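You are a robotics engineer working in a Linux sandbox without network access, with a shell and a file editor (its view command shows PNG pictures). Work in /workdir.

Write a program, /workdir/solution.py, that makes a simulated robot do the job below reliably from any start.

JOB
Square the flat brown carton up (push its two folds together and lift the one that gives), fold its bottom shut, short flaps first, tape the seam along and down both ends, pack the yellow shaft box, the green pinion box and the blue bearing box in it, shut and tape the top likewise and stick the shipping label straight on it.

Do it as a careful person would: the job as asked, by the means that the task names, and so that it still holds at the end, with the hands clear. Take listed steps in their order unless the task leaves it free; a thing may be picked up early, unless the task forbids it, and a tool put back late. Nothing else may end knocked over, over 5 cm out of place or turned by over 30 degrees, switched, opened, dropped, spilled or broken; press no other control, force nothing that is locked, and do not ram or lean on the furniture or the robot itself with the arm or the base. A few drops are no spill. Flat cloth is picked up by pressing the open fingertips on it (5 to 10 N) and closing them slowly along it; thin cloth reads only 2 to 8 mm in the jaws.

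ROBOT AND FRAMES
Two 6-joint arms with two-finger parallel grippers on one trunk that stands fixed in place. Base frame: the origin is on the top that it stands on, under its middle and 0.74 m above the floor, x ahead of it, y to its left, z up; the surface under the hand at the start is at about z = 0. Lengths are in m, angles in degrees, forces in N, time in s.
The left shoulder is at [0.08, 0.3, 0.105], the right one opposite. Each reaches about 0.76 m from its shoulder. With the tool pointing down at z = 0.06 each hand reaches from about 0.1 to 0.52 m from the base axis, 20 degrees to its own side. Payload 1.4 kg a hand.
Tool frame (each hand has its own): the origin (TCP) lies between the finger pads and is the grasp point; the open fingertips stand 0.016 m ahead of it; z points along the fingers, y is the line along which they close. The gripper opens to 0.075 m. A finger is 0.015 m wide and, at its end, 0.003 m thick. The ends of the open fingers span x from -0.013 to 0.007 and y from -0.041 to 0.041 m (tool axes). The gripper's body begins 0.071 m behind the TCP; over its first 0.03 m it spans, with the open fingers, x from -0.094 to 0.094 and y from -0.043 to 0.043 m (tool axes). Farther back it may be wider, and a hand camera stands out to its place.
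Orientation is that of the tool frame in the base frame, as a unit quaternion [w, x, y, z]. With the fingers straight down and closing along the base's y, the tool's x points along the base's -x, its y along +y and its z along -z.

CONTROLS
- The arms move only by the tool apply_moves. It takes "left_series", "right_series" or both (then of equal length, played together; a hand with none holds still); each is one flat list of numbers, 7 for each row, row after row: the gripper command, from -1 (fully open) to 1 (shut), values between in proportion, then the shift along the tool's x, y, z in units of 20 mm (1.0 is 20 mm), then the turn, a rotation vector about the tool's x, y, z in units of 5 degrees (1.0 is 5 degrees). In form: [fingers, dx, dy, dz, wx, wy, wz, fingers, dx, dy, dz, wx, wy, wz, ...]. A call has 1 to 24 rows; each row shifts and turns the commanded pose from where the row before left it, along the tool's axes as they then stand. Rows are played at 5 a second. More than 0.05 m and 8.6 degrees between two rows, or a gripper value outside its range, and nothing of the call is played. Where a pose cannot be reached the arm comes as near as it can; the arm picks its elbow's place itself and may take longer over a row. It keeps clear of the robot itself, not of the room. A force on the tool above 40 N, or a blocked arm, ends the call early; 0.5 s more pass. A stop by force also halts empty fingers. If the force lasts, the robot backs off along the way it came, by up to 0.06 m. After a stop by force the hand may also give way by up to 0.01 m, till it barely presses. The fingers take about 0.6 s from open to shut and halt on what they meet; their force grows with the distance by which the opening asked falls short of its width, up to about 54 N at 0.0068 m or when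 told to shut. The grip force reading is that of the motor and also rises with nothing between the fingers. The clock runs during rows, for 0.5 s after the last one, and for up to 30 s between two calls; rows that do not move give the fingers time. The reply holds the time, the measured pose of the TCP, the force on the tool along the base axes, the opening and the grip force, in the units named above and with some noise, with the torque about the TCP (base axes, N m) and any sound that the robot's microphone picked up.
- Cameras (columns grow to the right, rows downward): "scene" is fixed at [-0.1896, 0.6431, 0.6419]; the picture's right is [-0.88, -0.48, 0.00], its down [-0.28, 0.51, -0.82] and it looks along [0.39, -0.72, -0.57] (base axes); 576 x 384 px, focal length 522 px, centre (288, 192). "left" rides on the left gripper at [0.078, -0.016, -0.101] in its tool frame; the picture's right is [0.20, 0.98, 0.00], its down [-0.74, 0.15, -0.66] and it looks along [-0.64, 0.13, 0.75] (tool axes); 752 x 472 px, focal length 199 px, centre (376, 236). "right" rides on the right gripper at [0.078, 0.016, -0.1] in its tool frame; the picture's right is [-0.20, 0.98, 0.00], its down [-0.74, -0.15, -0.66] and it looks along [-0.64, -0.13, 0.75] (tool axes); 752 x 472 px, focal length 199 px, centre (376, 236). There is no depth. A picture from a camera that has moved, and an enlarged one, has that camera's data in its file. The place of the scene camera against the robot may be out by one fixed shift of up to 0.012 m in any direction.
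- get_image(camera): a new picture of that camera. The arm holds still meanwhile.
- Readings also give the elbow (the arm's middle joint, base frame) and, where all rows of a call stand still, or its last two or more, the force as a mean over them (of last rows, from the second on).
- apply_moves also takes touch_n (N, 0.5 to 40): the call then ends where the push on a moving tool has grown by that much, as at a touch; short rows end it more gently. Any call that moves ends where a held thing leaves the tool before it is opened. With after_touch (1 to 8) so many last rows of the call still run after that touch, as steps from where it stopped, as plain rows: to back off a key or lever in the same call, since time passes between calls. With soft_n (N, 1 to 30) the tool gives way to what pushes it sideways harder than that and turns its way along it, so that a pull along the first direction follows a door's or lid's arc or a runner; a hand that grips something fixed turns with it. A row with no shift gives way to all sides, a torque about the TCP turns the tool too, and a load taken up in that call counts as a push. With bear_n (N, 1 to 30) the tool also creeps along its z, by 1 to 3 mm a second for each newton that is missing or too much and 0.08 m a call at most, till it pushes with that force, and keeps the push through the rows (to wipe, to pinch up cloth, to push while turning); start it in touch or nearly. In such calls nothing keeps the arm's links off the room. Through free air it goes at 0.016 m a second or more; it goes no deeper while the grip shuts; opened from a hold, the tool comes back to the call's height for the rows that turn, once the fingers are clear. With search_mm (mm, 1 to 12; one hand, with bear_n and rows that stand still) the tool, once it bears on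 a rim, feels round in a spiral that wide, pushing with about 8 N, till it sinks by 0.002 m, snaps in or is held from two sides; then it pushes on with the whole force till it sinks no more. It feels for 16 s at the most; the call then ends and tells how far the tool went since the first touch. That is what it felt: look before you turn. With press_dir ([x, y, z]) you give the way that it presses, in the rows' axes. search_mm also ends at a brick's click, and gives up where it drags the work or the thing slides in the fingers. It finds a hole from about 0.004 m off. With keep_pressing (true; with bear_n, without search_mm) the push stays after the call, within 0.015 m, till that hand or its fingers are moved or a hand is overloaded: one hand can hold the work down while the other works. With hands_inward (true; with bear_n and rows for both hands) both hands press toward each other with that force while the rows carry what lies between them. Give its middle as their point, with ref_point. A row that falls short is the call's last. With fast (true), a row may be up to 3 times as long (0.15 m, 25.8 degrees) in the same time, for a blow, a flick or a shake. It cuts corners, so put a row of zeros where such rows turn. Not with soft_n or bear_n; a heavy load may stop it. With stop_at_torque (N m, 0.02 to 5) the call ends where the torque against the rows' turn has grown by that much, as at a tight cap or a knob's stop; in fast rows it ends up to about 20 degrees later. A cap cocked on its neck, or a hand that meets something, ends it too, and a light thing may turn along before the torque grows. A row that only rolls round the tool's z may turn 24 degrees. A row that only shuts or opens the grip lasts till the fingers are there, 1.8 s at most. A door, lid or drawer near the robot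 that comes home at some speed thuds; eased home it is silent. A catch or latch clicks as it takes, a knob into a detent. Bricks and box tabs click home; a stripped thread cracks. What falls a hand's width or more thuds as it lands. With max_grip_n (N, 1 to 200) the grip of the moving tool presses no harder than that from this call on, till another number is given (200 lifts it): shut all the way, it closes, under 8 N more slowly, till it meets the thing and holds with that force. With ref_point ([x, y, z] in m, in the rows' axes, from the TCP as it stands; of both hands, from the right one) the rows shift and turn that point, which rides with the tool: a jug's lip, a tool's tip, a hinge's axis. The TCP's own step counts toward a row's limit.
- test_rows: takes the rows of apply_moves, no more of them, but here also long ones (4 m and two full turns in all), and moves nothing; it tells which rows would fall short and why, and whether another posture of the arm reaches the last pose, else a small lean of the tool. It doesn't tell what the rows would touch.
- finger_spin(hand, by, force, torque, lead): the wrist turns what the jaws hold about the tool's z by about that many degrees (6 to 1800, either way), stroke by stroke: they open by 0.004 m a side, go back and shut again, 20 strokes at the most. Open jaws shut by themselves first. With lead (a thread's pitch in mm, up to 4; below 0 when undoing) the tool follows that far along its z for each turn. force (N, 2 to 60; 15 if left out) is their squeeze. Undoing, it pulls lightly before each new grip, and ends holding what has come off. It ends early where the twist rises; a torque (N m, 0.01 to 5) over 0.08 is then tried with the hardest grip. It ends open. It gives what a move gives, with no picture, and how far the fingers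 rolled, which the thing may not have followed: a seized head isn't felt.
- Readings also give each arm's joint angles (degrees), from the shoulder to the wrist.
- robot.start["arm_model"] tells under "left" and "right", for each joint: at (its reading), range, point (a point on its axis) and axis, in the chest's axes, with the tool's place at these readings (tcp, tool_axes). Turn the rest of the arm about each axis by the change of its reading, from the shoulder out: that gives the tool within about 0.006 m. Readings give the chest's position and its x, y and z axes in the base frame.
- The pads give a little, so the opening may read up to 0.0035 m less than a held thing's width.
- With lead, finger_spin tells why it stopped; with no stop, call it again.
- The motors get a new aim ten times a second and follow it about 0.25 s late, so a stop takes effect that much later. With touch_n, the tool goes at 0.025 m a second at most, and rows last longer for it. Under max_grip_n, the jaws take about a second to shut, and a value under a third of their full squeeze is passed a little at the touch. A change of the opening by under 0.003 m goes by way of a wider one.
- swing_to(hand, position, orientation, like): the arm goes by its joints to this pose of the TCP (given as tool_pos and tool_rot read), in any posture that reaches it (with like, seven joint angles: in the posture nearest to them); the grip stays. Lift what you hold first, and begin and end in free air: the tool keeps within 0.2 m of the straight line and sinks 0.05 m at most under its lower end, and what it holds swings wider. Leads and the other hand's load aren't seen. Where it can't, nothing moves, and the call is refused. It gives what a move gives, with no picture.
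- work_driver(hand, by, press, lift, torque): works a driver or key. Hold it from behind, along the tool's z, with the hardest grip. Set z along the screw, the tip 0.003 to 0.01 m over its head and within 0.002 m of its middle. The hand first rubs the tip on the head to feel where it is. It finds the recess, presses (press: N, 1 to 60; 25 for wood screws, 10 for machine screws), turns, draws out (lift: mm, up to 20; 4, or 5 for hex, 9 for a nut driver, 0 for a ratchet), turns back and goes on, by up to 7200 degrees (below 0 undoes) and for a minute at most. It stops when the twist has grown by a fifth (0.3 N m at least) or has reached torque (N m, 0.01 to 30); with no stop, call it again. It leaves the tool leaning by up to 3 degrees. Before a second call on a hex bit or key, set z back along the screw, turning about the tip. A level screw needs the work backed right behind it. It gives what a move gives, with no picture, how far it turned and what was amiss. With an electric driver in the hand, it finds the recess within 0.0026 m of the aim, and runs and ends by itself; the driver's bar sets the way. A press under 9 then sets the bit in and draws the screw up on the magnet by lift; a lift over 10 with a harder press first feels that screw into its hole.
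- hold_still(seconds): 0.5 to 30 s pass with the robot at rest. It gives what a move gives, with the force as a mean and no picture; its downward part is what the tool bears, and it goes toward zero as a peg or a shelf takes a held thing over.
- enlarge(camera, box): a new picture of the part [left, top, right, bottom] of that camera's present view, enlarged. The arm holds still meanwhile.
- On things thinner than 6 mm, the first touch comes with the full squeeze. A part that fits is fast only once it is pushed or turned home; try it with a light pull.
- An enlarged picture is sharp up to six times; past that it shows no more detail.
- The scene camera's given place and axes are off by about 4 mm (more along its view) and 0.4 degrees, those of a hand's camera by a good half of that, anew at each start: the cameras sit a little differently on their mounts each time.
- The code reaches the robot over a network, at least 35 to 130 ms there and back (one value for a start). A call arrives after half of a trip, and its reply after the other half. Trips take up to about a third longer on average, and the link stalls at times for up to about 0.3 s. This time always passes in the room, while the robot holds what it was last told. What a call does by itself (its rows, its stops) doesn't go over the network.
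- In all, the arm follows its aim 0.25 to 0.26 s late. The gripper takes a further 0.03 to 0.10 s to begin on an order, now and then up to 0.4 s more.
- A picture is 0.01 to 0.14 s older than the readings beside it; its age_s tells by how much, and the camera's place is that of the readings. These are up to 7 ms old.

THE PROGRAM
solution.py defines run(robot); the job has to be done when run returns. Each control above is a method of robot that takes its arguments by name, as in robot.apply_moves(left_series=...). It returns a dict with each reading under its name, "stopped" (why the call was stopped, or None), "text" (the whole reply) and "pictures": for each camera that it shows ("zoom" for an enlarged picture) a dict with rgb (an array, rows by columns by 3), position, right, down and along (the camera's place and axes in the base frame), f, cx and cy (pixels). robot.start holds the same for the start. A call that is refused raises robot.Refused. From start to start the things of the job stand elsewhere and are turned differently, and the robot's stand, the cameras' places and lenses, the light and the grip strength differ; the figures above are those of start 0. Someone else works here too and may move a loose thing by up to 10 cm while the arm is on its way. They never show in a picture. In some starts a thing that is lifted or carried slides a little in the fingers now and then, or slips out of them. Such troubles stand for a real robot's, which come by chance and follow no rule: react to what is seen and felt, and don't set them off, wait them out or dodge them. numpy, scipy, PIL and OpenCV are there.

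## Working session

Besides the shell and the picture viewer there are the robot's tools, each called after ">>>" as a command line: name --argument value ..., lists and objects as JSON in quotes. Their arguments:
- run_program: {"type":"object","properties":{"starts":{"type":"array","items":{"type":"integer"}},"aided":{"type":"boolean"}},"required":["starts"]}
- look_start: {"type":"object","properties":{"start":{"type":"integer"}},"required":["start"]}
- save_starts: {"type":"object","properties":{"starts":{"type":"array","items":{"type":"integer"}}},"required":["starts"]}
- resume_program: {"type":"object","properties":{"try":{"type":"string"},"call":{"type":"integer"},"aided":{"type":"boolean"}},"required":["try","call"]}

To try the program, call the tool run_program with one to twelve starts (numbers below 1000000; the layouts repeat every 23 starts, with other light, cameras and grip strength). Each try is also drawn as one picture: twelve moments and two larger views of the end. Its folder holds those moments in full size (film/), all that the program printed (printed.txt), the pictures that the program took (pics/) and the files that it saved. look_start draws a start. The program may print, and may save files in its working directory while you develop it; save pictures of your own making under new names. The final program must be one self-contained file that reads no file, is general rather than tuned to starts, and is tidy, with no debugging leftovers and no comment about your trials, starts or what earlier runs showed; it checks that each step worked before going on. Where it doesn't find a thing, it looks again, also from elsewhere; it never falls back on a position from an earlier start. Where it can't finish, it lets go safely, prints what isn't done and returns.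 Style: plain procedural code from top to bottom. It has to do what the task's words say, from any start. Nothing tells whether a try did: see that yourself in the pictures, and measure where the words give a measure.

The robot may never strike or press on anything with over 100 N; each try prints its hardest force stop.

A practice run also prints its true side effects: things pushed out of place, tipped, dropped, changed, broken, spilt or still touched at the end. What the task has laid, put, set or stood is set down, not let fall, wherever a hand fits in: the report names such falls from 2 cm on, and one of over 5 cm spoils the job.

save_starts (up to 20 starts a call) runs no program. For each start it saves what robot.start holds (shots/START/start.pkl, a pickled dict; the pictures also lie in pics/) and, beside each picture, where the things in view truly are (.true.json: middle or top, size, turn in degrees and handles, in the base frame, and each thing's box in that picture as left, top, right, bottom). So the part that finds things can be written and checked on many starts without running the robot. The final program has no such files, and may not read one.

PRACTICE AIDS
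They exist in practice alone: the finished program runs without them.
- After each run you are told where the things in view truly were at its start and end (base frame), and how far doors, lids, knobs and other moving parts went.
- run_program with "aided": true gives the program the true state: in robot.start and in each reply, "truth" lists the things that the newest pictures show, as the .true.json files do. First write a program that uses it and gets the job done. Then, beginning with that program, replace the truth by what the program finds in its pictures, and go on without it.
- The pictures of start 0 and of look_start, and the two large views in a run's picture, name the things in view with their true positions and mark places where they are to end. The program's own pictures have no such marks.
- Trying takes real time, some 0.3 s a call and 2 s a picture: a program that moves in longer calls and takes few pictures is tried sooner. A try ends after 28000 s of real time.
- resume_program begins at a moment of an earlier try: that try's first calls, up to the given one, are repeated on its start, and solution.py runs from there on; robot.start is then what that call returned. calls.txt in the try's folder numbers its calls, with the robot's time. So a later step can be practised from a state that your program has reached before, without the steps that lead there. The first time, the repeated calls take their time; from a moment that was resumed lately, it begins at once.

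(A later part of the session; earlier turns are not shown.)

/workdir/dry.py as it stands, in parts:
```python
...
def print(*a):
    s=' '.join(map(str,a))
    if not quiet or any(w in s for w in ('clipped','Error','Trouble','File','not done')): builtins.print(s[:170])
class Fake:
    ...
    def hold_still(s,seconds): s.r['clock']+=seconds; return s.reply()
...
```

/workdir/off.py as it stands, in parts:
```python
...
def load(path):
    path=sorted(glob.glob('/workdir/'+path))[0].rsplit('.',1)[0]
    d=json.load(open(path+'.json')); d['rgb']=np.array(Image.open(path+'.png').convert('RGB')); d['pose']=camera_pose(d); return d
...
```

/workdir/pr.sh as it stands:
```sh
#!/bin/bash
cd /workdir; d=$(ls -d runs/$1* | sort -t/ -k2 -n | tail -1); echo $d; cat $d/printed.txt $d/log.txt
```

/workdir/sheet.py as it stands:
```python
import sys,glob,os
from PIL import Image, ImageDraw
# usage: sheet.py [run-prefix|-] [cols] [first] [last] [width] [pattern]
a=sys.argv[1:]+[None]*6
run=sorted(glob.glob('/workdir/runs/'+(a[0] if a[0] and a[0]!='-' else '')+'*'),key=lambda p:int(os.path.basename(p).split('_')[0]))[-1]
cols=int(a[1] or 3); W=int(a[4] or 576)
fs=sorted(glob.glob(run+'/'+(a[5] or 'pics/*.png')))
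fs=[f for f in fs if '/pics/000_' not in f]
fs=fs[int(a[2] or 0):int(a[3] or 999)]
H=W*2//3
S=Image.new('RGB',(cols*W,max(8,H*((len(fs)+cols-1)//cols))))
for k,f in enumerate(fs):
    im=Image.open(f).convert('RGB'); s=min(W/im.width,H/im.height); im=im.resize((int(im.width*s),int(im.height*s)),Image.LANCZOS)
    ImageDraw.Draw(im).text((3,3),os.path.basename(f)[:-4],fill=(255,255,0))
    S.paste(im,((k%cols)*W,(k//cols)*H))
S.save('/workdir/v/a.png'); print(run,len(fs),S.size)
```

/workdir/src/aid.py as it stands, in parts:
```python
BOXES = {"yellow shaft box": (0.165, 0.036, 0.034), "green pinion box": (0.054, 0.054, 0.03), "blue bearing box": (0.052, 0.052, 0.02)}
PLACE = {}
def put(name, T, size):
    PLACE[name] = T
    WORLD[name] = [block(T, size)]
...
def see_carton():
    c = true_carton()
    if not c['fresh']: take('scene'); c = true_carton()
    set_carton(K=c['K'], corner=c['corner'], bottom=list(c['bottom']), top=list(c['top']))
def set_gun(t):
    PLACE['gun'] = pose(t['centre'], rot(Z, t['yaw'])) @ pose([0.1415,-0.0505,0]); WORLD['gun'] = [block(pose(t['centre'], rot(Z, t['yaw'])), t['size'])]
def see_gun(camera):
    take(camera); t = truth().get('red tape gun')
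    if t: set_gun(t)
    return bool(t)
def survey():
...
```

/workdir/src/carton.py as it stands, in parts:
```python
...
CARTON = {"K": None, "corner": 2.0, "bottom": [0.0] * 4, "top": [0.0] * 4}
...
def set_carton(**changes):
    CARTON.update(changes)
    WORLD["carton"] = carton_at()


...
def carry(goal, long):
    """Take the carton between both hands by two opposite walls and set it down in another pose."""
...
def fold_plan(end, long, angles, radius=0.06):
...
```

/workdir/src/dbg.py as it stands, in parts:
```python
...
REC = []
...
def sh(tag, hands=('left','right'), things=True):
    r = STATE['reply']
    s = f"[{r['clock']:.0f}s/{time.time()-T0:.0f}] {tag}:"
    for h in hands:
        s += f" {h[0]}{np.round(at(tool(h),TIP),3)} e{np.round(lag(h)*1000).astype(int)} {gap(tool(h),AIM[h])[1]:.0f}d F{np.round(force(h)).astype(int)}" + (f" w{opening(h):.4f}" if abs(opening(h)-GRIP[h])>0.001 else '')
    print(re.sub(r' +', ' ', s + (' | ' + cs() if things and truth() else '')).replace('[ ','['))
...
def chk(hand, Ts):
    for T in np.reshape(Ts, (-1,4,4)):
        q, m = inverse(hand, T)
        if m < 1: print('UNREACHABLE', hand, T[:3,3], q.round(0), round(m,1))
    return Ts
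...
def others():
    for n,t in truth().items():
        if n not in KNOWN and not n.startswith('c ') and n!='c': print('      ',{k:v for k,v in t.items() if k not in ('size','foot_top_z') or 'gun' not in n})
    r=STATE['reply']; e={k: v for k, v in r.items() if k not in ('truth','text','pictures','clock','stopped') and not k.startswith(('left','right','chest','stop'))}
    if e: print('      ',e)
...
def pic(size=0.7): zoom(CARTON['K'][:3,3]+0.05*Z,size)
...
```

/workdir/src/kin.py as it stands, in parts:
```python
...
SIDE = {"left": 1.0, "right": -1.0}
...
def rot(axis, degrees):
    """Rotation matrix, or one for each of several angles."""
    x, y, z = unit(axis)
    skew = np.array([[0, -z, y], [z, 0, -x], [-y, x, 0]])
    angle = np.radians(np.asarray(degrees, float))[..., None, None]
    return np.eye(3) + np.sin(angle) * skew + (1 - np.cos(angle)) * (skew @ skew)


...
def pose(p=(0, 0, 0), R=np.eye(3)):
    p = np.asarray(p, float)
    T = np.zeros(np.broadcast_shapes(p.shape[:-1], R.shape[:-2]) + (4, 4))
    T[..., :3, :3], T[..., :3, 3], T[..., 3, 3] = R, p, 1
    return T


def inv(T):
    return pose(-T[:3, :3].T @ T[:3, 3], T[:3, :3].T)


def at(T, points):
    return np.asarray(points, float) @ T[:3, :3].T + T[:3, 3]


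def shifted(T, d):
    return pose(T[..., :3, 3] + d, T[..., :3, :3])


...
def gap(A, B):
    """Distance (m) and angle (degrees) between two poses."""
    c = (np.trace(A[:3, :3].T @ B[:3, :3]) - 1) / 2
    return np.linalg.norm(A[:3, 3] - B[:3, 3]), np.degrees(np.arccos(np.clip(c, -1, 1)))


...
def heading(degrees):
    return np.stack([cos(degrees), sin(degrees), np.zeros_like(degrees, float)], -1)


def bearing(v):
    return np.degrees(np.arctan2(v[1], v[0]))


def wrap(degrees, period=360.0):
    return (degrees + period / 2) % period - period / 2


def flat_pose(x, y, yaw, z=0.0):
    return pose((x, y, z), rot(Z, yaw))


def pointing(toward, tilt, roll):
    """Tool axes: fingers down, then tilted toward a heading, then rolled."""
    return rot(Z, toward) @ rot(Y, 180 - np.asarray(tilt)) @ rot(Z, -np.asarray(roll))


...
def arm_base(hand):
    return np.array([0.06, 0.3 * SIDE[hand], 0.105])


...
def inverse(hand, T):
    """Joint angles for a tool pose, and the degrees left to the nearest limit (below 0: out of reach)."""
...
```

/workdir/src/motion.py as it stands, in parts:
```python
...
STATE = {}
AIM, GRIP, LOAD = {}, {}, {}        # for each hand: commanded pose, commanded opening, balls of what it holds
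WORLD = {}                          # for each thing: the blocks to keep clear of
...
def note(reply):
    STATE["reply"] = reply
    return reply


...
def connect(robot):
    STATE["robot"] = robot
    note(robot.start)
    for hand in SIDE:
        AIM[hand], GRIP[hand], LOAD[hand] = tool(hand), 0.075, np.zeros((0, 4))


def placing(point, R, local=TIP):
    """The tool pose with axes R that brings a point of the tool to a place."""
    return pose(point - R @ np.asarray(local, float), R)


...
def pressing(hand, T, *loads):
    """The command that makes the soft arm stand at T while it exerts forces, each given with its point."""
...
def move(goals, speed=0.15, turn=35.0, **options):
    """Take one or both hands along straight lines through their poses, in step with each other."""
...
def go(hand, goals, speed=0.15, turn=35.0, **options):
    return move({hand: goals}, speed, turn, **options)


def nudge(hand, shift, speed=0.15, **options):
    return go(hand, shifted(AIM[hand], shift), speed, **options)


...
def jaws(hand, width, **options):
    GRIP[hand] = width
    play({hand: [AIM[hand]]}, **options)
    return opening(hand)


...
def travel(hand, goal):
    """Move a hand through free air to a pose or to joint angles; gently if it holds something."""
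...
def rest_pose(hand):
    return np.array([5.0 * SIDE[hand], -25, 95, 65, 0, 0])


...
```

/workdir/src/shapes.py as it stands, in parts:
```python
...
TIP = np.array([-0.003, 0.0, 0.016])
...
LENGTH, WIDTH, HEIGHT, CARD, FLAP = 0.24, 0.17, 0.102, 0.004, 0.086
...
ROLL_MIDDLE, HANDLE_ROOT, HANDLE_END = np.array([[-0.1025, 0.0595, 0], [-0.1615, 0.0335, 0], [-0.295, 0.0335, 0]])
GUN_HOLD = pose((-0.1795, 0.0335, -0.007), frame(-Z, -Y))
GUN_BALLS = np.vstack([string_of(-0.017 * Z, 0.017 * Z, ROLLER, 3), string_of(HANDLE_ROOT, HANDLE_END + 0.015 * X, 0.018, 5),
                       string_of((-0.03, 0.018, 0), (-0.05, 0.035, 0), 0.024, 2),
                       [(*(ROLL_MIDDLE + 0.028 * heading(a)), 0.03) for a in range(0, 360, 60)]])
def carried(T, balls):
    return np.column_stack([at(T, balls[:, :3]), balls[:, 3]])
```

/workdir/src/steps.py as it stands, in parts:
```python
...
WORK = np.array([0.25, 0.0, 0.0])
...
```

View /workdir/v/a.png

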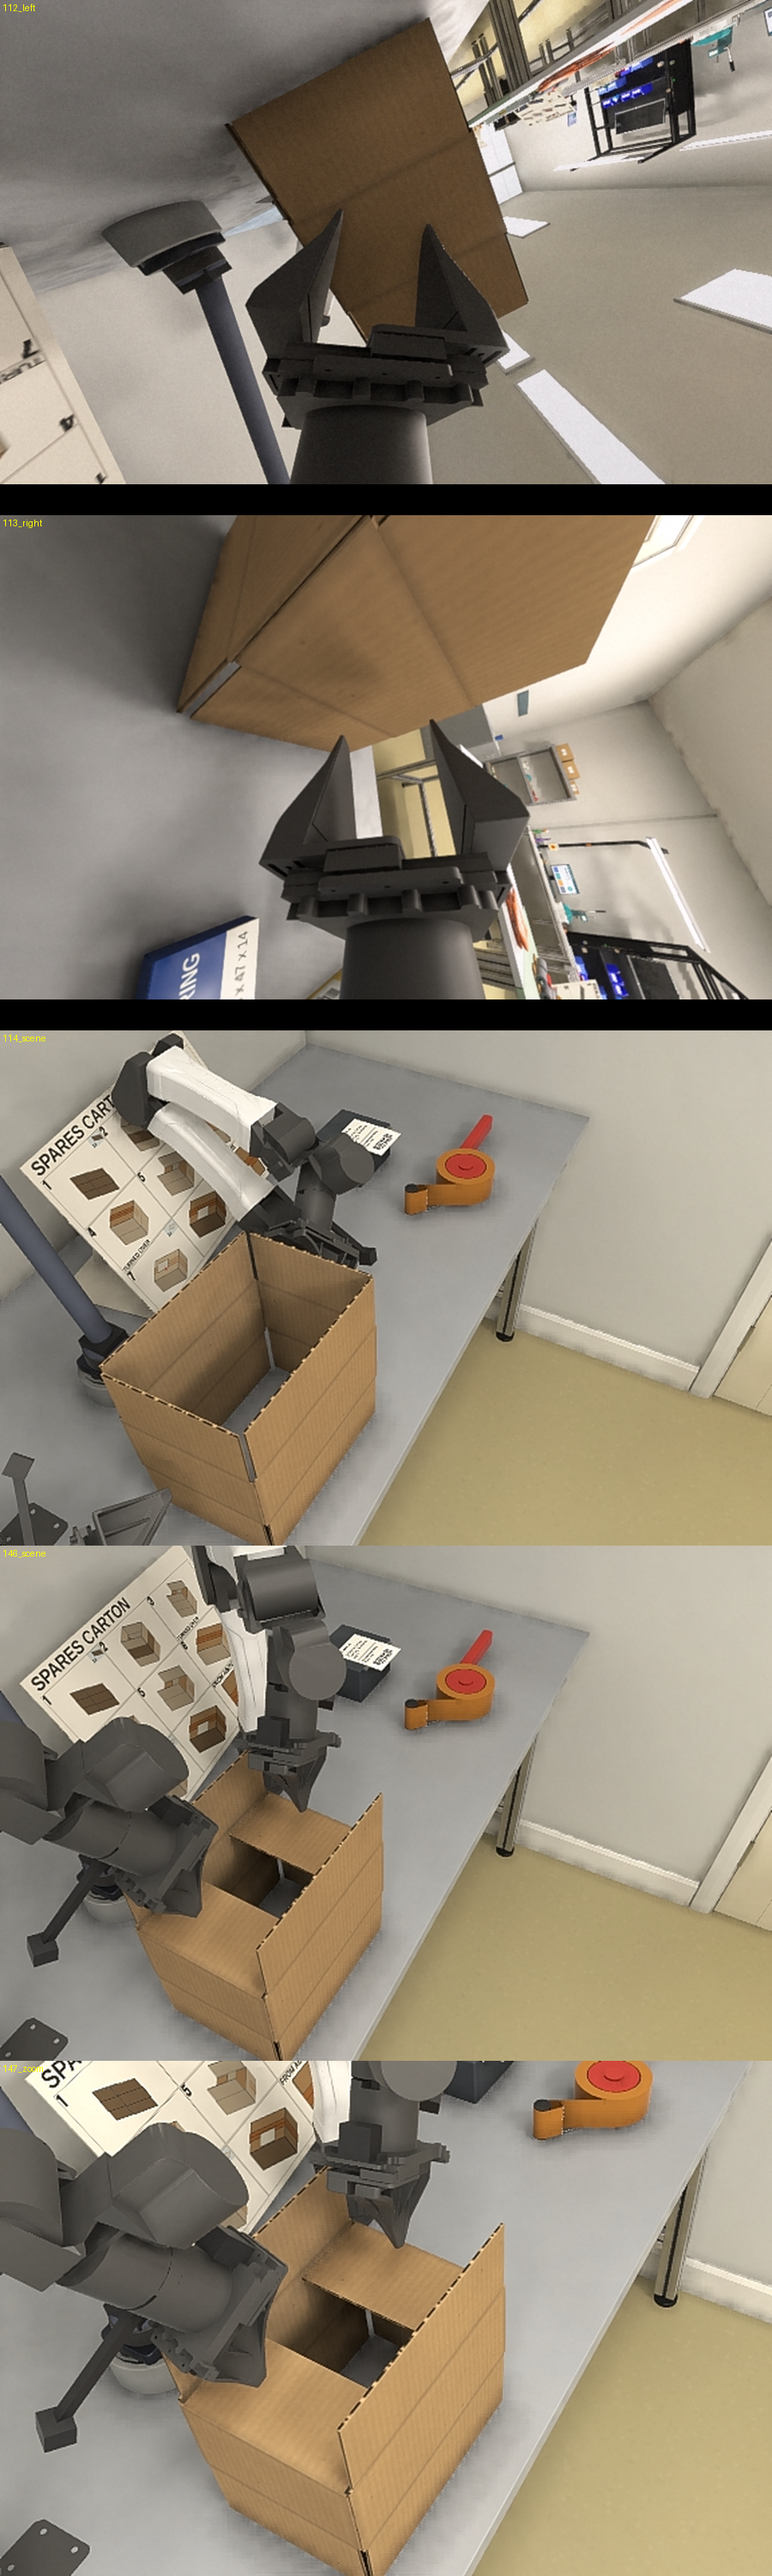

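```bash
cd /workdir && cat exp/e3.py exp/e4.py; python3 - <<'E'
import json
for t in json.load(open('shots/5/pics/000_scene.true.json'))['things']:
    if 'gun' in t['name'] or 'label' in t['name'] or 'right bottom' in t['name'] or 'front bottom' in t['name']: print(t)
E
```

```text
def run(robot):
    connect(robot)
    L,R=['left'],['right']
    G=pose([0.28,0.586,0],rot(Z,-82))
    grasp=G@pose([-0.038,-0.017,0.022],frame(-Z,-Y))
    q=Rotation.from_matrix(grasp[:3,:3]).as_quat()
    note(robot.swing_to(hand='left',position=list(grasp[:3,3]+[0,0,0.08]),orientation=[q[3],*q[:3]])); AIM['left']=shifted(grasp,[0,0,0.08]); sh('above',L,False); others()
    take('left')
    go('left',grasp,0.08); jaws('left',0.0); sh('grip',L,False); others(); take('left')
    RT=inv(G@pose([0.1415,-0.0505,0.029]))@grasp
    def gun(x,z,a,y=0.08): return pose([x,y,z],rot(Y,-a)@np.column_stack([-X,Z,Y]))@RT
    go('left',shifted(grasp,[0,0,0.08]),0.08); sh('lift',L,False); others(); take('left')
    joint_move('left',[tp([0.3,0.5,0.3],50,70,0),tp([0.35,0.2,0.32],-20,90,0),gun(0.15,0.07,80)],0.7); sh('over',L,False); others(); take('left')
    H=tip(np.array([0.25,-0.07,0.0]),tp([0,0,0],80,15,0)[:3,:3])
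    joint_move('right',[shifted(H,[0,0,0.08])]); go('right',shifted(H,[0,0,-0.005])); sh('hold',R)
    def pic(x): take('right'); zoom(np.array([x,0.08,0.04]),0.3)
    pic(0.15)
    for z in (0.04,0.03,0.02,0.01):
        go('left',gun(0.15,z,80),0.04); sh(f'z{z}',L); others()
    pic(0.15)
    for x in (0.18,0.22,0.26):
        go('left',gun(x,0.01,70),0.04); sh(f'x{x}',L); others()
    pic(0.22)
    go('left',gun(0.29,0.07,70),0.04); sh(f'up',L); others(); pic(0.22)
    go('left',gun(0.26,0.05,70),0.04); sh(f'slack',L); others(); pic(0.22)
def run(robot):
    connect(robot)
    L,R=['left'],['right']
    G=pose([0.28,0.586,0],rot(Z,-82))
    HOLD=pose([-0.038,-0.017,0.022],frame(-Z,-Y))
    RT=inv(pose([0.1415,-0.0505,0.029]))@HOLD
    def gun(x,z,a,y=-0.04): return pose([x,y,z],rot(X,-3)@rot(Y,-a)@np.column_stack([-X,Z,Y]))@RT
    for k in range(3):
        grasp=G@HOLD
        q=Rotation.from_matrix(grasp[:3,:3]).as_quat()
        jaws('left',0.075)
        note(robot.swing_to(hand='left',position=list(grasp[:3,3]+[0,0,0.1]),orientation=[q[3],*q[:3]])); AIM['left']=shifted(grasp,[0,0,0.1])
        take('left'); t=truth()['red tape gun']; print(t); G=pose([*t['centre'][:2],0],rot(Z,t['yaw'])); grasp=G@HOLD
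        go('left',[shifted(grasp,[0,0,0.1]),grasp],0.08); jaws('left',0.0); sh('grip',L,False)
        why=go('left',shifted(grasp,[0,0,0.08]),0.08) or joint_move('left',chk('left',[tp([0.3,0.5,0.3],50,70,0),tp([0.35,0.2,0.32],-20,90,0),gun(0.17,0.07,50)]),0.7)
        print(why); sh('over',L,False); others()
        if not why: break
    H=tip(np.array([0.16,-0.1,0.0]),tp([0,0,0],80,30,0)[:3,:3])
    joint_move('right',[shifted(H,[0,0,0.08])]); go('right',shifted(H,[0,0,-0.005])); sh('hold',R)
    def pic(x): zoom(np.array([x,-0.04,0.04]),0.3)
    for z in (0.03,0.0,-0.02):
        go('left',chk('left',gun(0.17,z,50)),0.04); sh(f'z{z}',L); others()
    pic(0.2)
    for x in (0.22,0.27,0.31):
        go('left',gun(x,-0.02,50),0.04); sh(f'x{x}',L); others()
    pic(0.25)
    go('left',gun(0.33,0.07,50),0.04); sh(f'up',L); others(); pic(0.25)
{'name': 'shipping label', 'centre': [0.085, 0.606, 0.075], 'size': [0.076, 0.1, 0.0], 'yaw': 89.0, 'tilt': 0, 'foot_top_z': [0.074, 0.076], 'box': [262, 70, 299, 93]}
{'name': 'flat brown carton front bottom flap', 'centre': [0.408, 0.258, 0.002], 'handles': [[0.449, 0.227, 0.002]], 'moves': 'turns', 'axis': [0.2, -0.98, 0.0], 'pivot': [0.365, 0.25, 0.002], 'now': 0.0, 'shut_open': [90.0, 0.0], 'box': [299, 209, 365, 295]}
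{'name': 'red tape gun', 'centre': [0.264, 0.67, 0.029], 'size': [0.307, 0.125, 0.058], 'yaw': -90.0, 'tilt': 0, 'foot_top_z': [0.0, 0.058], 'handles': [[0.246, 0.764, 0.029]], 'box': [302, 91, 368, 132]}
```

```bash
cd /workdir && head -3 runs/031_start5/calls.txt; cat > src/dbgtail.py <<'E'

_run = run
SNAPS = {}
def snap(n):
    keep = {k: v for k, v in STATE.items() if k not in ('robot', 'reply', 'why', 'scene0', 'truth')}
    SNAPS[n] = pickle.dumps({'n': n, 'STATE': keep, **{k: globals()[k] for k in ('AIM', 'GRIP', 'LOAD', 'WORLD', 'CARTON', 'PLACE', 'SEEN', 'CT', 'HOME', 'EYE') if k in globals()}})
class Counting:
    def __init__(s, robot, n): s.__dict__.update(robot=robot, n=n, start=robot.start, Refused=robot.Refused)
    def __getattr__(s, name):
        def call(**k):
            snap(s.n); reply = getattr(s.robot, name)(**k); s.n += 1
            return reply
        return call
def mark(tag): print(f"== call {STATE['robot'].n}: {tag}")
def run(robot):
    import traceback, base64, zlib
    saved = pickle.loads(zlib.decompress(base64.b64decode(SAVED))) if 'SAVED' in globals() else None
    robot = Counting(robot, saved['n'] if saved else 0)
    if saved:
        connect(robot)
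        for k, v in saved.items():
            if k != 'n': globals()[k].update(v)
    try: _run(robot)
    except Exception: print(''.join([l for l in traceback.format_exc().splitlines(True) if '^^' not in l and '~~' not in l][-9:])[-1200:])
    snap(robot.n); mark('end')
    pickle.dump(REC, open('rec.pkl', 'wb')); pickle.dump(SNAPS, open('snaps.pkl', 'wb'))
E
cat > mk.sh <<'E'
#!/bin/bash
# usage: mk.sh exp.py [run call] -> solution.py = lib + debug + experiment (+ state saved at that call)
cd /workdir
cat $(cat parts.txt) src/dbg.py "$1" src/dbgtail.py > solution.py
if [ -n "$2" ]; then python3 - "$2" "$3" >> solution.py <<'P'
import sys,glob,pickle,base64,zlib
s=pickle.load(open(sorted(glob.glob(f'runs/{sys.argv[1]}*/snaps.pkl'))[-1],'rb'))[int(sys.argv[2])]
print('SAVED =',repr(base64.b64encode(zlib.compress(s)).decode()))
P
fi
python3 -c "import ast;ast.parse(open('/workdir/solution.py').read())"
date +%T
E
cat >> src/carton.py <<'E'


def crease(end, long):
    """Bend two opposite flaps in together: the short ones so far that they spring back to level."""
    angles = np.arange(0.0, 91 if long else 136, 15)
    tracks, outward = fold_plan(end, long, angles, 0.072)
    pushes = np.interp(angles, (0, 30, 90), (1, 4, 4.5))[:, None]
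    for hand in SIDE:
        GRIP[hand] = 0.0
        travel(hand, shifted(tracks[hand][0], 0.03 * outward[hand][0]))
    move({hand: [pressing(hand, T, (at(T, TIP), push)) for T, push in zip(tracks[hand], -pushes * outward[hand])] for hand in SIDE}, 0.08)
    note(STATE["robot"].hold_still(seconds=4))
    sh("creased")  # DBG
    move({hand: tracks[hand][-2:(0 if long else 2):-1] for hand in SIDE}, 0.12)
    sh("free")  # DBG
    set_carton(**{end: [(50 if long else 85) if k % 2 == long else now for k, now in enumerate(CARTON[end])]})
E
cat > src/tape.py <<'E'


# ---------------------------------------------------------------- taping

def seam_frame():
    """In the middle of the carton's upper face, x along the seam and away from the robot."""
    K = CARTON["K"]
    return flat_pose(K[0, 3], K[1, 3], wrap(bearing(K[:3, 0]), 180), K[2, 3] + (HEIGHT + CARD) / 2)


def take_gun():
    hand = STATE["taper"]
    GRIP[hand] = 0.075
    for _ in range(3):
        seen = PLACE["gun"]
        travel(hand, shifted(seen @ GUN_HOLD, 0.08 * Z))
        if see_gun(hand) and gap(PLACE["gun"], seen)[0] < 0.02:
            break
    hold = PLACE["gun"] @ GUN_HOLD
    go(hand, [shifted(hold, 0.05 * Z), hold], 0.08)
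    jaws(hand, 0.0, max_grip_n=200)
    LOAD[hand] = carried(inv(GUN_HOLD), GUN_BALLS)
    del WORLD["gun"]
    nudge(hand, 0.09 * Z, 0.08)


def gun_pose(S, x, z, lean):
    """The tool's pose with the roller at a place in the seam's plane."""
    return S @ pose((x, 0, z), rot(Y, -lean) @ np.column_stack([-X, Z, Y])) @ GUN_HOLD
E
echo "src/kin.py src/shapes.py src/motion.py src/pictures.py src/carton.py src/aid.py src/steps.py src/tape.py" > parts.txt
cat > exp/e12.py <<'E'
def run(robot):
    connect(robot); GRIP['left']=GRIP['right']=0.0; survey()
    for n,p in zip(BOXES,((.26,-.37),(.3,-.3),(.2,-.3))):
        if n not in PLACE: put(n,flat_pose(*p,0,0.015),BOXES[n])
    carry(pose(WORK,rot(Z,28)@rot(X,180)),False); see_carton(); sh('yawed'); mark('yawed')
    crease('bottom',1); see_carton(); sh('rest'); pic(); mark('creased')
    S=seam_frame()
    travel('left',rest_pose('left'))
    GRIP['right']=0.075
    H=S@placing(np.array([0.04,0,0.003]),pointing(40,45,0))
    print(chk('right',H)[:3,3])
    for k in range(3):
        try:
            take_gun(); sh('gun',L,False)
            travel('left',gun_pose(S,-0.18,0.0,65)); sh('ready',L); break
        except Slipped:
            LOAD['left']=np.zeros((0,4)); jaws('left',0.075); see_gun('scene'); others()
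    others(); mark('gun ready'); pic()
E
./mk.sh exp/e12.py
```

```text
1 3.4 s apply_moves
2 3.5 s get_image
3 5.2 s apply_moves
00:22:24
```

>>> resume_program --try "031_start5" --call 108 --aided true

```text
start 5: the program ran to its end; ended at 209 s after 19 calls; force stops 0; side effects: none; picture: runs/032_start5/film.png
truly, at the start (base frame, m): flat brown carton middle [0.316, 0.24, 0.002], turned 101.0 degrees; yellow shaft box middle [0.191, 0.015, 0.017], turned -5.0 degrees; flat brown carton inside top [0.359, 0.249, 0.089], turned 101.0 degrees; green pinion box middle [0.181, -0.083, 0.015], turned -57.0 degrees; blue bearing box middle [0.326, -0.017, 0.01], turned 109.0 degrees; shipping label middle [0.085, 0.606, 0.075], turned 89.0 degrees; flat brown carton front bottom flap middle [0.408, 0.258, 0.002], turned to 0.0 degrees (shut 90.0, open 0.0); flat brown carton left bottom flap middle [0.411, 0.223, 0.009], turned to 0.0 degrees (shut 90.0, open 0.0); flat brown carton left wall middle [0.322, 0.206, 0.009], turned to 2.0 degrees (shut 90.0, open 0.0); flat brown carton back bottom flap middle [0.374, 0.425, 0.012], turned to 0.0 degrees (shut 90.0, open 0.0); flat brown carton back wall middle [0.282, 0.407, 0.012], turned to 178.0 degrees (shut 90.0, open 0.0); flat brown carton front top flap middle [0.224, 0.222, 0.002], turned to 0.0 degrees (shut 90.0, open 0.0); flat brown carton left top flap middle [0.234, 0.188, 0.009], turned to 0.0 degrees (shut 90.0, open 0.0); flat brown carton back top flap middle [0.19, 0.388, 0.012], turned to 0.0 degrees (shut 90.0, open 0.0); red tape gun middle [0.264, 0.67, 0.029], turned -90.0 degrees
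truly, at the end (base frame, m): flat brown carton middle [0.29, -0.062, 0.137], turned 30.0 degrees; flat brown carton inside top [0.246, 0.013, 0.181], turned 30.0 degrees; shipping label middle [0.085, 0.606, 0.075], turned 89.0 degrees; flat brown carton front bottom flap middle [0.273, -0.034, 0.216], turned to 48.5 degrees (shut 90.0, open 0.0); flat brown carton left bottom flap middle [0.179, -0.026, 0.185], turned to 87.7 degrees (shut 90.0, open 0.0); flat brown carton right bottom flap middle [0.315, 0.054, 0.185], turned to 87.9 degrees (shut 90.0, open 0.0); flat brown carton back bottom flap middle [0.221, 0.06, 0.214], turned to 51.8 degrees (shut 90.0, open 0.0); flat brown carton left wall middle [0.141, -0.047, 0.137], turned to 89.3 degrees (shut 90.0, open 0.0); flat brown carton right wall middle [0.352, 0.075, 0.137], turned to 89.3 degrees (shut 90.0, open 0.0); flat brown carton back wall middle [0.204, 0.089, 0.137], turned to 90.7 degrees (shut 90.0, open 0.0); flat brown carton front top flap middle [0.29, -0.062, 0.043], turned to -0.9 degrees (shut 90.0, open 0.0); flat brown carton left top flap middle [0.142, -0.047, 0.047], turned to 1.2 degrees (shut 90.0, open 0.0); flat brown carton right top flap middle [0.352, 0.075, 0.047], turned to -0.0 degrees (shut 90.0, open 0.0); red tape gun middle [0.264, 0.67, 0.029], turned -90.0 degrees
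truly, parts that move: flat brown carton front bottom flap turns from 90 (shut) to 0 (open) degrees: 0 at the start, -0.4 to 85.6 on the way, 48.5 at the end; flat brown carton left bottom flap turns from 90 (shut) to 0 (open) degrees: 0 at the start, 0 to 148.1 on the way, 87.7 at the end; flat brown carton left wall turns from 90 (shut) to 0 (open) degrees: 2 at the start, 2 to 94 on the way, 89.3 at the end; flat brown carton back bottom flap turns from 90 (shut) to 0 (open) degrees: 0 at the start, -0.1 to 90.3 on the way, 51.8 at the end; flat brown carton back wall turns from 90 (shut) to 0 (open) degrees: 178 at the start, 86 to 178 on the way, 90.7 at the end; flat brown carton front top flap turns from 90 (shut) to 0 (open) degrees: 0 at the start, -1.3 to 7.2 on the way, -0.9 at the end; flat brown carton left top flap turns from 90 (shut) to 0 (open) degrees: 0 at the start, 0 to 1.2 on the way, 1.2 at the end; flat brown carton back top flap turns from 90 (shut) to 0 (open) degrees: 0 at the start, -2.1 to 2 on the way, 2 at the end
```

```bash
cd /workdir && ./pr.sh | cut -c1-260; python3 sheet.py - 2 -2 999 576
```

```text
runs/032_start5
   pair 128 2 cost 0.62 0.15 room 0.256
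   settle left 0.008 0.6
[181s/82] squeeze: l[0.275 0.131 0.133] e[13 12 -9] 5d F[0 7 2] r[0.261 -0.113 0.147] e[-2 -15 -2] 4d F[2 -9 4] | K[0.267 0.007 0.137] yaw87 up-z~0 c90 b[87,-0,85,-0] t[-0,1,1,-0]
[184s/87] half: l[0.322 0.107 0.152] e[13 8 -10] 4d F[0 3 -1] r[0.192 -0.096 0.166] e[-14 -17 -16] 6d F[-2 -4 1] | K[0.254 0.005 0.143] yaw60 up-z~3 c88 b[87,-0,85,-0] t[-0,1,1,-0]
[186s/94] carried: l[0.357 0.059 0.132] e[15 8 -9] 5d F[1 2 0] r[0.141 -0.053 0.15 ] e[-15 -5 0] 5d F[-6 -2 6] | K[0.251 0.005 0.136] yaw31 up-z~0 c88 b[87,-0,85,-0] t[-0,1,1,0]
[188s/97] yawed: l[0.39 0.075 0.132] e[0 0 -5] 1d F[-4 -2 -1] r[0.108 -0.075 0.142] e[-2 0 5] 0d F[1 0 -1] | K[0.251 0.005 0.137] yaw32 up-z~0 c88 b[87,-0,85,-0] t[-0,1,1,0]
== call 10: yawed
   pair 302 177 cost 0.09 0.29 room 0.037
[204s/128] creased: l[0.251 0.011 0.215] e[15 -24 47] 12d F[0 0 9] r[0.258 -0.01 0.207] e[7 10 35] 7d F[1 -1 5] | K[0.249 0.011 0.136] yaw30 up-z~0 c90 b[90,86,90,90] t[-0,-1,1,2]
[206s/132] free: l[0.218 0.071 0.252] e[2 2 -6] 1d F[-1 -1 -1] r[0.284 -0.057 0.266] e[-2 1 8] 0d F[-3 1 -2] | K[0.247 0.014 0.137] yaw30 up-z~0 c89 b[88,48,88,52] t[-0,-1,1,2]
[206s/132] rest: l[0.218 0.071 0.252] e[2 2 -6] 1d F[-1 -1 -1] r[0.284 -0.057 0.266] e[-2 1 8] 0d F[-3 1 -2] | K[0.247 0.014 0.137] yaw30 up-z~0 c89 b[88,48,88,52] t[-0,-1,1,2]
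== call 17: creased
   settle left 0.009 0.8
[0.2768 0.0212 0.2019]
Traceback (most recent call last):
  File "solution.py", line 1098, in run
    try: _run(robot)
  File "solution.py", line 1071, in run
    take_gun(); sh('gun',L,False)
  File "solution.py", line 945, in take_gun
    seen = PLACE["gun"]
KeyError: 'gun'

== call 19: end
/workdir/runs/032_start5 2 (1152, 384)
```

```bash
cd /workdir && tail -1 runs/032_start5/calls.txt; cat > exp/e13.py <<'E'
def run(robot):
    robot.n=127
    set_gun(dict(centre=[0.264,0.67,0.029],yaw=-90,size=[0.307,0.125,0.058]))
    put('label feeder',flat_pose(0.06,0.606,89,0.0375),(0.12,0.16,0.075))
    S=seam_frame()
    for k in range(3):
        try:
            take_gun(); sh('gun',L,False)
            travel('left',gun_pose(S,-0.18,0.0,65)); sh('ready',L); break
        except Slipped:
            LOAD['left']=np.zeros((0,4)); jaws('left',0.075); see_gun('scene'); others()
    others(); mark('gun ready'); pic()
    GRIP['right']=0.075
    H=S@placing(np.array([0.04,0,0.003]),pointing(40,45,0))
    travel('right',shifted(H,0.07*Z)); mark('holder above')
    go('right',[H,pressing('right',H,(at(H,TIP),-10*Z))],0.05); sh('hold'); pic()
E
./mk.sh exp/e13.py 032 19
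```

```text
127 208.9 s apply_moves
00:25:43
```

>>> resume_program --try "032_start5" --call 127 --aided true

```text
start 5: the program ran to its end; ended at 209 s after 0 calls; force stops 0; side effects: none; picture: runs/033_start5/film.png
truly, at the start (base frame, m): flat brown carton middle [0.316, 0.24, 0.002], turned 101.0 degrees; yellow shaft box middle [0.191, 0.015, 0.017], turned -5.0 degrees; flat brown carton inside top [0.359, 0.249, 0.089], turned 101.0 degrees; green pinion box middle [0.181, -0.083, 0.015], turned -57.0 degrees; blue bearing box middle [0.326, -0.017, 0.01], turned 109.0 degrees; shipping label middle [0.085, 0.606, 0.075], turned 89.0 degrees; flat brown carton front bottom flap middle [0.408, 0.258, 0.002], turned to 0.0 degrees (shut 90.0, open 0.0); flat brown carton left bottom flap middle [0.411, 0.223, 0.009], turned to 0.0 degrees (shut 90.0, open 0.0); flat brown carton left wall middle [0.322, 0.206, 0.009], turned to 2.0 degrees (shut 90.0, open 0.0); flat brown carton back bottom flap middle [0.374, 0.425, 0.012], turned to 0.0 degrees (shut 90.0, open 0.0); flat brown carton back wall middle [0.282, 0.407, 0.012], turned to 178.0 degrees (shut 90.0, open 0.0); flat brown carton front top flap middle [0.224, 0.222, 0.002], turned to 0.0 degrees (shut 90.0, open 0.0); flat brown carton left top flap middle [0.234, 0.188, 0.009], turned to 0.0 degrees (shut 90.0, open 0.0); flat brown carton back top flap middle [0.19, 0.388, 0.012], turned to 0.0 degrees (shut 90.0, open 0.0); red tape gun middle [0.264, 0.67, 0.029], turned -90.0 degrees
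truly, at the end (base frame, m): flat brown carton middle [0.29, -0.062, 0.137], turned 30.0 degrees; shipping label middle [0.085, 0.606, 0.075], turned 89.0 degrees; flat brown carton front bottom flap middle [0.273, -0.034, 0.216], turned to 48.5 degrees (shut 90.0, open 0.0); flat brown carton right bottom flap middle [0.315, 0.054, 0.185], turned to 87.9 degrees (shut 90.0, open 0.0); flat brown carton back bottom flap middle [0.221, 0.06, 0.214], turned to 51.8 degrees (shut 90.0, open 0.0); flat brown carton right wall middle [0.352, 0.075, 0.137], turned to 89.3 degrees (shut 90.0, open 0.0); flat brown carton back wall middle [0.204, 0.089, 0.137], turned to 90.7 degrees (shut 90.0, open 0.0); flat brown carton front top flap middle [0.29, -0.062, 0.043], turned to -0.9 degrees (shut 90.0, open 0.0); flat brown carton right top flap middle [0.352, 0.075, 0.047], turned to -0.0 degrees (shut 90.0, open 0.0); flat brown carton back top flap middle [0.205, 0.088, 0.043], turned to 2.0 degrees (shut 90.0, open 0.0); red tape gun middle [0.264, 0.67, 0.029], turned -90.0 degrees
truly, parts that move: flat brown carton front bottom flap turns from 90 (shut) to 0 (open) degrees: 0 at the start, -0.4 to 85.6 on the way, 48.5 at the end; flat brown carton left bottom flap turns from 90 (shut) to 0 (open) degrees: 0 at the start, 0 to 90 on the way, 87.7 at the end; flat brown carton left wall turns from 90 (shut) to 0 (open) degrees: 2 at the start, 2 to 91.5 on the way, 89.3 at the end; flat brown carton back bottom flap turns from 90 (shut) to 0 (open) degrees: 0 at the start, -0.1 to 90.3 on the way, 51.8 at the end; flat brown carton back wall turns from 90 (shut) to 0 (open) degrees: 178 at the start, 88.5 to 178 on the way, 90.7 at the end; flat brown carton front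 top flap turns from 90 (shut) to 0 (open) degrees: 0 at the start, -1.3 to 1.7 on the way, -0.9 at the end; flat brown carton left top flap turns from 90 (shut) to 0 (open) degrees: 0 at the start, 0 to 1.2 on the way, 1.2 at the end; flat brown carton back top flap turns from 90 (shut) to 0 (open) degrees: 0 at the start, -0.5 to 2 on the way, 2 at the end
```

```bash
cd /workdir && ./pr.sh | cut -c1-260; python3 sheet.py - 2 -2 999 576
```

```text
runs/033_start5
clipped left [0.247 0.708 0.102] [ 68.  63.  14. 103.   0.  22.] -15.1
  File "solution.py", line 1065, in run
    take_gun(); sh('gun',L,False)
  File "solution.py", line 946, in take_gun
    travel(hand, shifted(seen @ GUN_HOLD, 0.08 * Z))
  File "solution.py", line 516, in travel
    target = inverse(hand, reachable(hand, goal))[0] if np.shape(goal) == (4, 4) else np.asarray(goal, float)
  File "solution.py", line 333, in reachable
    raise Trouble(f"the {hand} arm does not reach")
<run_path>.Trouble: the left arm does not reach

== call 127: end
/workdir/runs/033_start5 0 (1152, 8)
```

View /workdir/v/a.png

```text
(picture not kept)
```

```bash
cd /workdir && cat > /tmp/t.py <<'E'
exec(open('/workdir/off.py').read())
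def tr(s):
    d={}
    for c in ('scene','left','right'):
        for t in json.load(open(f'/workdir/shots/{s}/pics/000_{c}.true.json'))['things']: d[t['name']]=t
    return d
for s in range(23):
    d=tr(s); t=d.get('red tape gun'); l=d.get('shipping label')
    if not t: print(s,'none'); continue
    set_gun(t); h='left' if t['centre'][1]>0 else 'right'; H=PLACE['gun']@GUN_HOLD
    print(s,t['centre'][:2],t['yaw'],[[int(inverse(h,shifted(H@pose(R=rot(Y,a)),z*Z))[1]) for z in (0,.04,.08)] for a in (0,-10,-20)],inverse(h,H)[0].round(), l and (l['centre'][:2],l['yaw']))
E
python3 /tmp/t.py; sed -n '/^def tr(/,/return d/p' /tmp/t.py >> off.py
```

```text
0 [0.067, -0.528] 86.0 [[35, 26, 17], [45, 36, 26], [41, 46, 36]] [-87.  13. 114.  53.   0.  -7.] ([0.223, -0.472], -99.0)
1 [0.23, 0.636] -82.0 [[21, 13, 4], [35, 26, 18], [48, 39, 31]] [71. 40. 74. 66.  0. 27.] ([0.042, 0.55], 90.0)
2 [0.159, -0.549] 83.0 [[32, 24, 15], [43, 34, 25], [52, 44, 35]] [-72.  21. 104.  55.   0. -25.] ([0.323, -0.422], -115.0)
3 [0.28, 0.686] -82.0 [[4, -10, -18], [23, 14, 2], [39, 31, 21]] [68. 62. 35. 84.  0. 30.] ([0.092, 0.6], 90.0)
4 none
5 [0.264, 0.67] -90.0 [[10, -1, -15], [28, 19, 9], [43, 35, 26]] [68. 55. 47. 78.  0. 22.] ([0.085, 0.606], 89.0)
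6 [0.23, 0.586] -82.0 [[28, 20, 11], [39, 31, 22], [50, 42, 33]] [69. 29. 91. 60.  0. 29.] ([0.042, 0.5], 90.0)
7 [0.28, 0.686] -82.0 [[4, -10, -18], [23, 14, 2], [39, 31, 21]] [68. 62. 35. 84.  0. 30.] ([0.092, 0.6], 90.0)
8 [0.28, 0.636] -82.0 [[18, 9, 0], [31, 23, 14], [44, 36, 27]] [65. 45. 66. 70.  0. 33.] ([0.092, 0.55], 90.0)
9 [0.28, 0.686] -82.0 [[4, -10, -18], [23, 14, 2], [39, 31, 21]] [68. 62. 35. 84.  0. 30.] ([0.092, 0.6], 90.0)
10 [0.28, 0.636] -82.0 [[18, 9, 0], [31, 23, 14], [44, 36, 27]] [65. 45. 66. 70.  0. 33.] ([0.092, 0.55], 90.0)
11 [0.23, 0.636] -82.0 [[21, 13, 4], [35, 26, 18], [48, 39, 31]] [71. 40. 74. 66.  0. 27.] ([0.042, 0.55], 90.0)
12 [0.131, -0.615] 103.0 [[26, 18, 9], [40, 32, 23], [54, 45, 36]] [-75.  32.  86.  61.   0.  -2.] ([0.309, -0.507], -126.0)
13 [0.23, 0.636] -82.0 [[21, 13, 4], [35, 26, 18], [48, 39, 31]] [71. 40. 74. 66.  0. 27.] ([0.042, 0.55], 90.0)
14 [0.23, 0.636] -82.0 [[21, 13, 4], [35, 26, 18], [48, 39, 31]] [71. 40. 74. 66.  0. 27.] ([0.042, 0.55], 90.0)
15 [0.28, 0.686] -82.0 [[4, -10, -18], [23, 14, 2], [39, 31, 21]] [68. 62. 35. 84.  0. 30.] ([0.092, 0.6], 90.0)
16 [0.23, 0.636] -82.0 [[21, 13, 4], [35, 26, 18], [48, 39, 31]] [71. 40. 74. 66.  0. 27.] ([0.042, 0.55], 90.0)
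17 [0.23, 0.636] -82.0 [[21, 13, 4], [35, 26, 18], [48, 39, 31]] [71. 40. 74. 66.  0. 27.] ([0.042, 0.55], 90.0)
18 [0.28, 0.686] -82.0 [[4, -10, -18], [23, 14, 2], [39, 31, 21]] [68. 62. 35. 84.  0. 30.] ([0.092, 0.6], 90.0)
19 [0.28, 0.586] -82.0 [[25, 17, 8], [36, 28, 19], [47, 39, 30]] [62. 34. 84. 62.  0. 36.] ([0.092, 0.5], 90.0)
20 [0.23, 0.636] -82.0 [[21, 13, 4], [35, 26, 18], [48, 39, 31]] [71. 40. 74. 66.  0. 27.] ([0.042, 0.55], 90.0)
21 [0.23, 0.636] -82.0 [[21, 13, 4], [35, 26, 18], [48, 39, 31]] [71. 40. 74. 66.  0. 27.] ([0.042, 0.55], 90.0)
22 [0.23, 0.636] -82.0 [[21, 13, 4], [35, 26, 18], [48, 39, 31]] [71. 40. 74. 66.  0. 27.] ([0.042, 0.55], 90.0)
```

```bash
cd /workdir && python3 - <<'E'
s=open('src/tape.py').read()
a=s.index('def take_gun'); 
s=s[:a]+'''def gun_hold(G):
    """How to hold the gun where it lies: from straight above, or leaning outward as far as the reach asks for."""
    holds = GUN_HOLD @ pose(R=rot(Y, -np.arange(0, 41, 4)))
    return holds[np.argmax(np.minimum(inverse(STATE["taper"], G @ holds)[1], 14))]


def over_gun(G, hold):
    return shifted(G @ hold @ pose(R=rot(Y, -12)), 0.07 * Z)


def gun_lifted(G, hold):
    inward = heading(bearing(arm_base(STATE["taper"]) - at(G, HANDLE_ROOT)))
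    return shifted(G @ hold, np.outer((0.025, 0.09), Z) + np.outer((0.01, 0.07), inward))


def take_gun():
    hand = STATE["taper"]
    GRIP[hand] = 0.075
    for _ in range(3):
        seen = PLACE["gun"]
        travel(hand, over_gun(seen, gun_hold(seen)))
        if see_gun(hand) and gap(PLACE["gun"], seen)[0] < 0.02:
            break
    G = PLACE["gun"]
    hold = STATE["gun hold"] = gun_hold(G)
    go(hand, [over_gun(G, hold), shifted(G @ hold, 0.025 * Z), G @ hold], 0.08)
    jaws(hand, 0.0, max_grip_n=200)
    LOAD[hand] = carried(inv(hold), GUN_BALLS)
    del WORLD["gun"]
    go(hand, gun_lifted(G, hold), 0.08)


def gun_pose(S, x, z, lean):
    """The tool's pose with the roller at a place in the seam's plane."""
    return S @ pose((x, 0, z), rot(Y, -lean) @ np.column_stack([-X, Z, Y])) @ STATE["gun hold"]
'''
open('src/tape.py','w').write(s)
E
./mk.sh exp/e13.py 032 19
```

```text
00:28:15
```

>>> resume_program --try "032_start5" --call 127 --aided true

```text
start 5: the program ran to its end; ended at 232 s after 12 calls; force stops 0; side effects: spares carton back bottom is still touched; spares carton front bottom is still touched; picture: runs/034_start5/film.png
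truly, at the start (base frame, m): flat brown carton middle [0.316, 0.24, 0.002], turned 101.0 degrees; yellow shaft box middle [0.191, 0.015, 0.017], turned -5.0 degrees; flat brown carton inside top [0.359, 0.249, 0.089], turned 101.0 degrees; green pinion box middle [0.181, -0.083, 0.015], turned -57.0 degrees; blue bearing box middle [0.326, -0.017, 0.01], turned 109.0 degrees; shipping label middle [0.085, 0.606, 0.075], turned 89.0 degrees; flat brown carton front bottom flap middle [0.408, 0.258, 0.002], turned to 0.0 degrees (shut 90.0, open 0.0); flat brown carton left bottom flap middle [0.411, 0.223, 0.009], turned to 0.0 degrees (shut 90.0, open 0.0); flat brown carton left wall middle [0.322, 0.206, 0.009], turned to 2.0 degrees (shut 90.0, open 0.0); flat brown carton back bottom flap middle [0.374, 0.425, 0.012], turned to 0.0 degrees (shut 90.0, open 0.0); flat brown carton back wall middle [0.282, 0.407, 0.012], turned to 178.0 degrees (shut 90.0, open 0.0); flat brown carton front top flap middle [0.224, 0.222, 0.002], turned to 0.0 degrees (shut 90.0, open 0.0); flat brown carton left top flap middle [0.234, 0.188, 0.009], turned to 0.0 degrees (shut 90.0, open 0.0); flat brown carton back top flap middle [0.19, 0.388, 0.012], turned to 0.0 degrees (shut 90.0, open 0.0); red tape gun middle [0.264, 0.67, 0.029], turned -90.0 degrees
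truly, at the end (base frame, m): flat brown carton middle [0.294, -0.048, 0.136], turned 33.0 degrees; flat brown carton inside top [0.247, 0.025, 0.181], turned 33.0 degrees; shipping label middle [0.085, 0.606, 0.075], turned 89.0 degrees; flat brown carton front bottom flap middle [0.271, -0.012, 0.187], turned to 90.1 degrees (shut 90.0, open 0.0); flat brown carton right bottom flap middle [0.314, 0.068, 0.183], turned to 89.8 degrees (shut 90.0, open 0.0); flat brown carton back bottom flap middle [0.225, 0.062, 0.187], turned to 90.0 degrees (shut 90.0, open 0.0); flat brown carton left bottom flap middle [0.182, -0.018, 0.183], turned to 89.8 degrees (shut 90.0, open 0.0); flat brown carton right wall middle [0.35, 0.091, 0.136], turned to 89.5 degrees (shut 90.0, open 0.0); flat brown carton back wall middle [0.201, 0.099, 0.136], turned to 90.5 degrees (shut 90.0, open 0.0); flat brown carton left wall middle [0.145, -0.041, 0.136], turned to 89.5 degrees (shut 90.0, open 0.0); flat brown carton front top flap middle [0.293, -0.047, 0.043], turned to 1.9 degrees (shut 90.0, open 0.0); flat brown carton right top flap middle [0.35, 0.091, 0.047], turned to -0.0 degrees (shut 90.0, open 0.0); flat brown carton left top flap middle [0.146, -0.04, 0.047], turned to 1.2 degrees (shut 90.0, open 0.0)
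truly, parts that move: flat brown carton front bottom flap turns from 90 (shut) to 0 (open) degrees: 0 at the start, 0 to 90.1 on the way, 90.1 at the end; flat brown carton left bottom flap turns from 90 (shut) to 0 (open) degrees: 0 at the start, 0 to 89.8 on the way, 89.8 at the end; flat brown carton left wall turns from 90 (shut) to 0 (open) degrees: 2 at the start, 2 to 89.5 on the way, 89.5 at the end; flat brown carton back bottom flap turns from 90 (shut) to 0 (open) degrees: 0 at the start, 0 to 90 on the way, 90 at the end; flat brown carton back wall turns from 90 (shut) to 0 (open) degrees: 178 at the start, 90.5 to 178 on the way, 90.5 at the end; flat brown carton front top flap turns from 90 (shut) to 0 (open) degrees: 0 at the start, -0.9 to 1.9 on the way, 1.9 at the end; flat brown carton left top flap turns from 90 (shut) to 0 (open) degrees: 0 at the start, 0 to 1.2 on the way, 1.2 at the end; flat brown carton back top flap turns from 90 (shut) to 0 (open) degrees: 0 at the start, 0 to 0 on the way, 0 at the end
```

```bash
cd /workdir && ./pr.sh | cut -c1-260; python3 sheet.py - 2 -2 999 576
```

```text
runs/034_start5
[217s/14] gun: l[0.218 0.649 0.097] e[1 0 1] 1d F[1 2 1]
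[226s/28] ready: l[0.152 -0.071 0.37 ] e[9 2 0] 1d F[0 2 -2] | K[0.247 0.014 0.137] yaw30 up-z~0 c89 b[88,48,88?,52] t[-0,-1,1?,2?]
== call 134: gun ready
   settle right 0.009 0.4
== call 137: holder above
[231s/38] hold: l[0.152 -0.071 0.37 ] e[8 1 0] 1d F[0 0 0] r[0.285 0.04 0.199] e[25 40 60] 16d F[1 2 12] | K[0.248 0.025 0.136] yaw33 up-z~0 c90 b[90,90,90,90] t[-0,2,1,2?]
== call 139: end
/workdir/runs/034_start5 2 (1152, 384)
```

View /workdir/v/a.png

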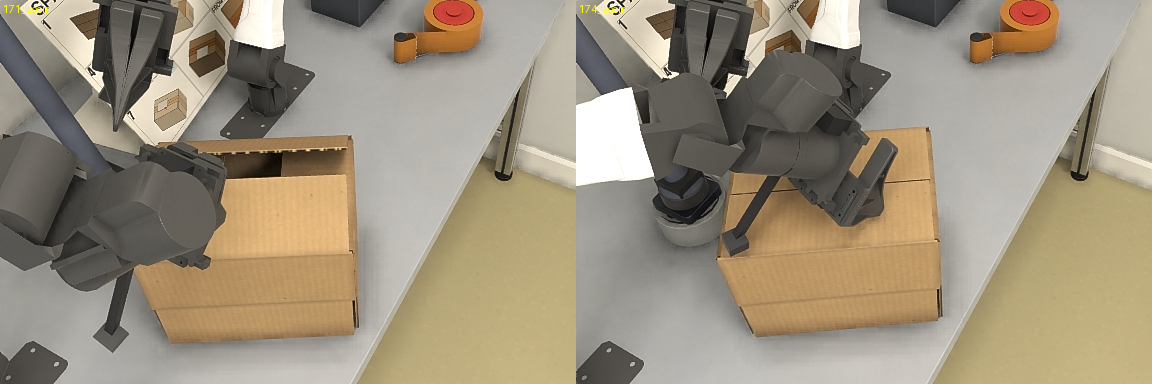

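```bash
cd /workdir && ls runs/034_start5/pics runs/034_start5/film; python3 - <<'E'
exec(open('/workdir/off.py').read())
for r in pickle.load(open('runs/034_start5/rec.pkl','rb'))[:5]: print(r[0],round(r[1],1),r[2][:3,3],r[3][:3,3],r[4],r[6], inverse(r[0],r[3])[0].round())
E
python3 sheet.py - 3 0 6 400 'film/*'; cp v/a.png v/b.png;  python3 sheet.py - 2 0 1 700
```

```text
runs/034_start5/film:
00_208s.png
01_208s.png
02_222s.png
03_222s.png
04_222s.png
05_222s.png
06_226s.png
07_226s.png
08_226s.png
09_226s.png
10_232s.png
11_232s.png

runs/034_start5/pics:
163_left.json
163_left.png
170_scene.json
170_scene.png
171_zoom.json
171_zoom.png
174_zoom.json
174_zoom.png
left 211.5 [0.247 0.708 0.092] [0.2432 0.7069 0.0953] [-3.4, -5.4, -2.5] None [66. 35. 65. 66.  6. 24.]
left 213.5 [0.247 0.708 0.022] [0.2504 0.7091 0.0711] [-1.1, 1.2, 16.2] None [68. 45. 54. 73. -1. 23.]
left 214.8 [0.247 0.708 0.022] [0.2568 0.7142 0.0756] [0.8, -1.2, 15.4] None [67. 44. 54. 71. -2. 23.]
left 217.0 [0.2167 0.6449 0.112 ] [0.2177 0.6447 0.1126] [1.2, 2.2, 0.8] None [68. 30. 69. 77.  1. 23.]
left 226.3 [ 0.134  -0.0598  0.3665] [ 0.1426 -0.0582  0.3667] [0.4, 1.5, -1.6] None [-88. -30. 121.  -5.  30.  23.]
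/workdir/runs/034_start5 6 (1200, 532)
/workdir/runs/034_start5 1 (1400, 466)
```

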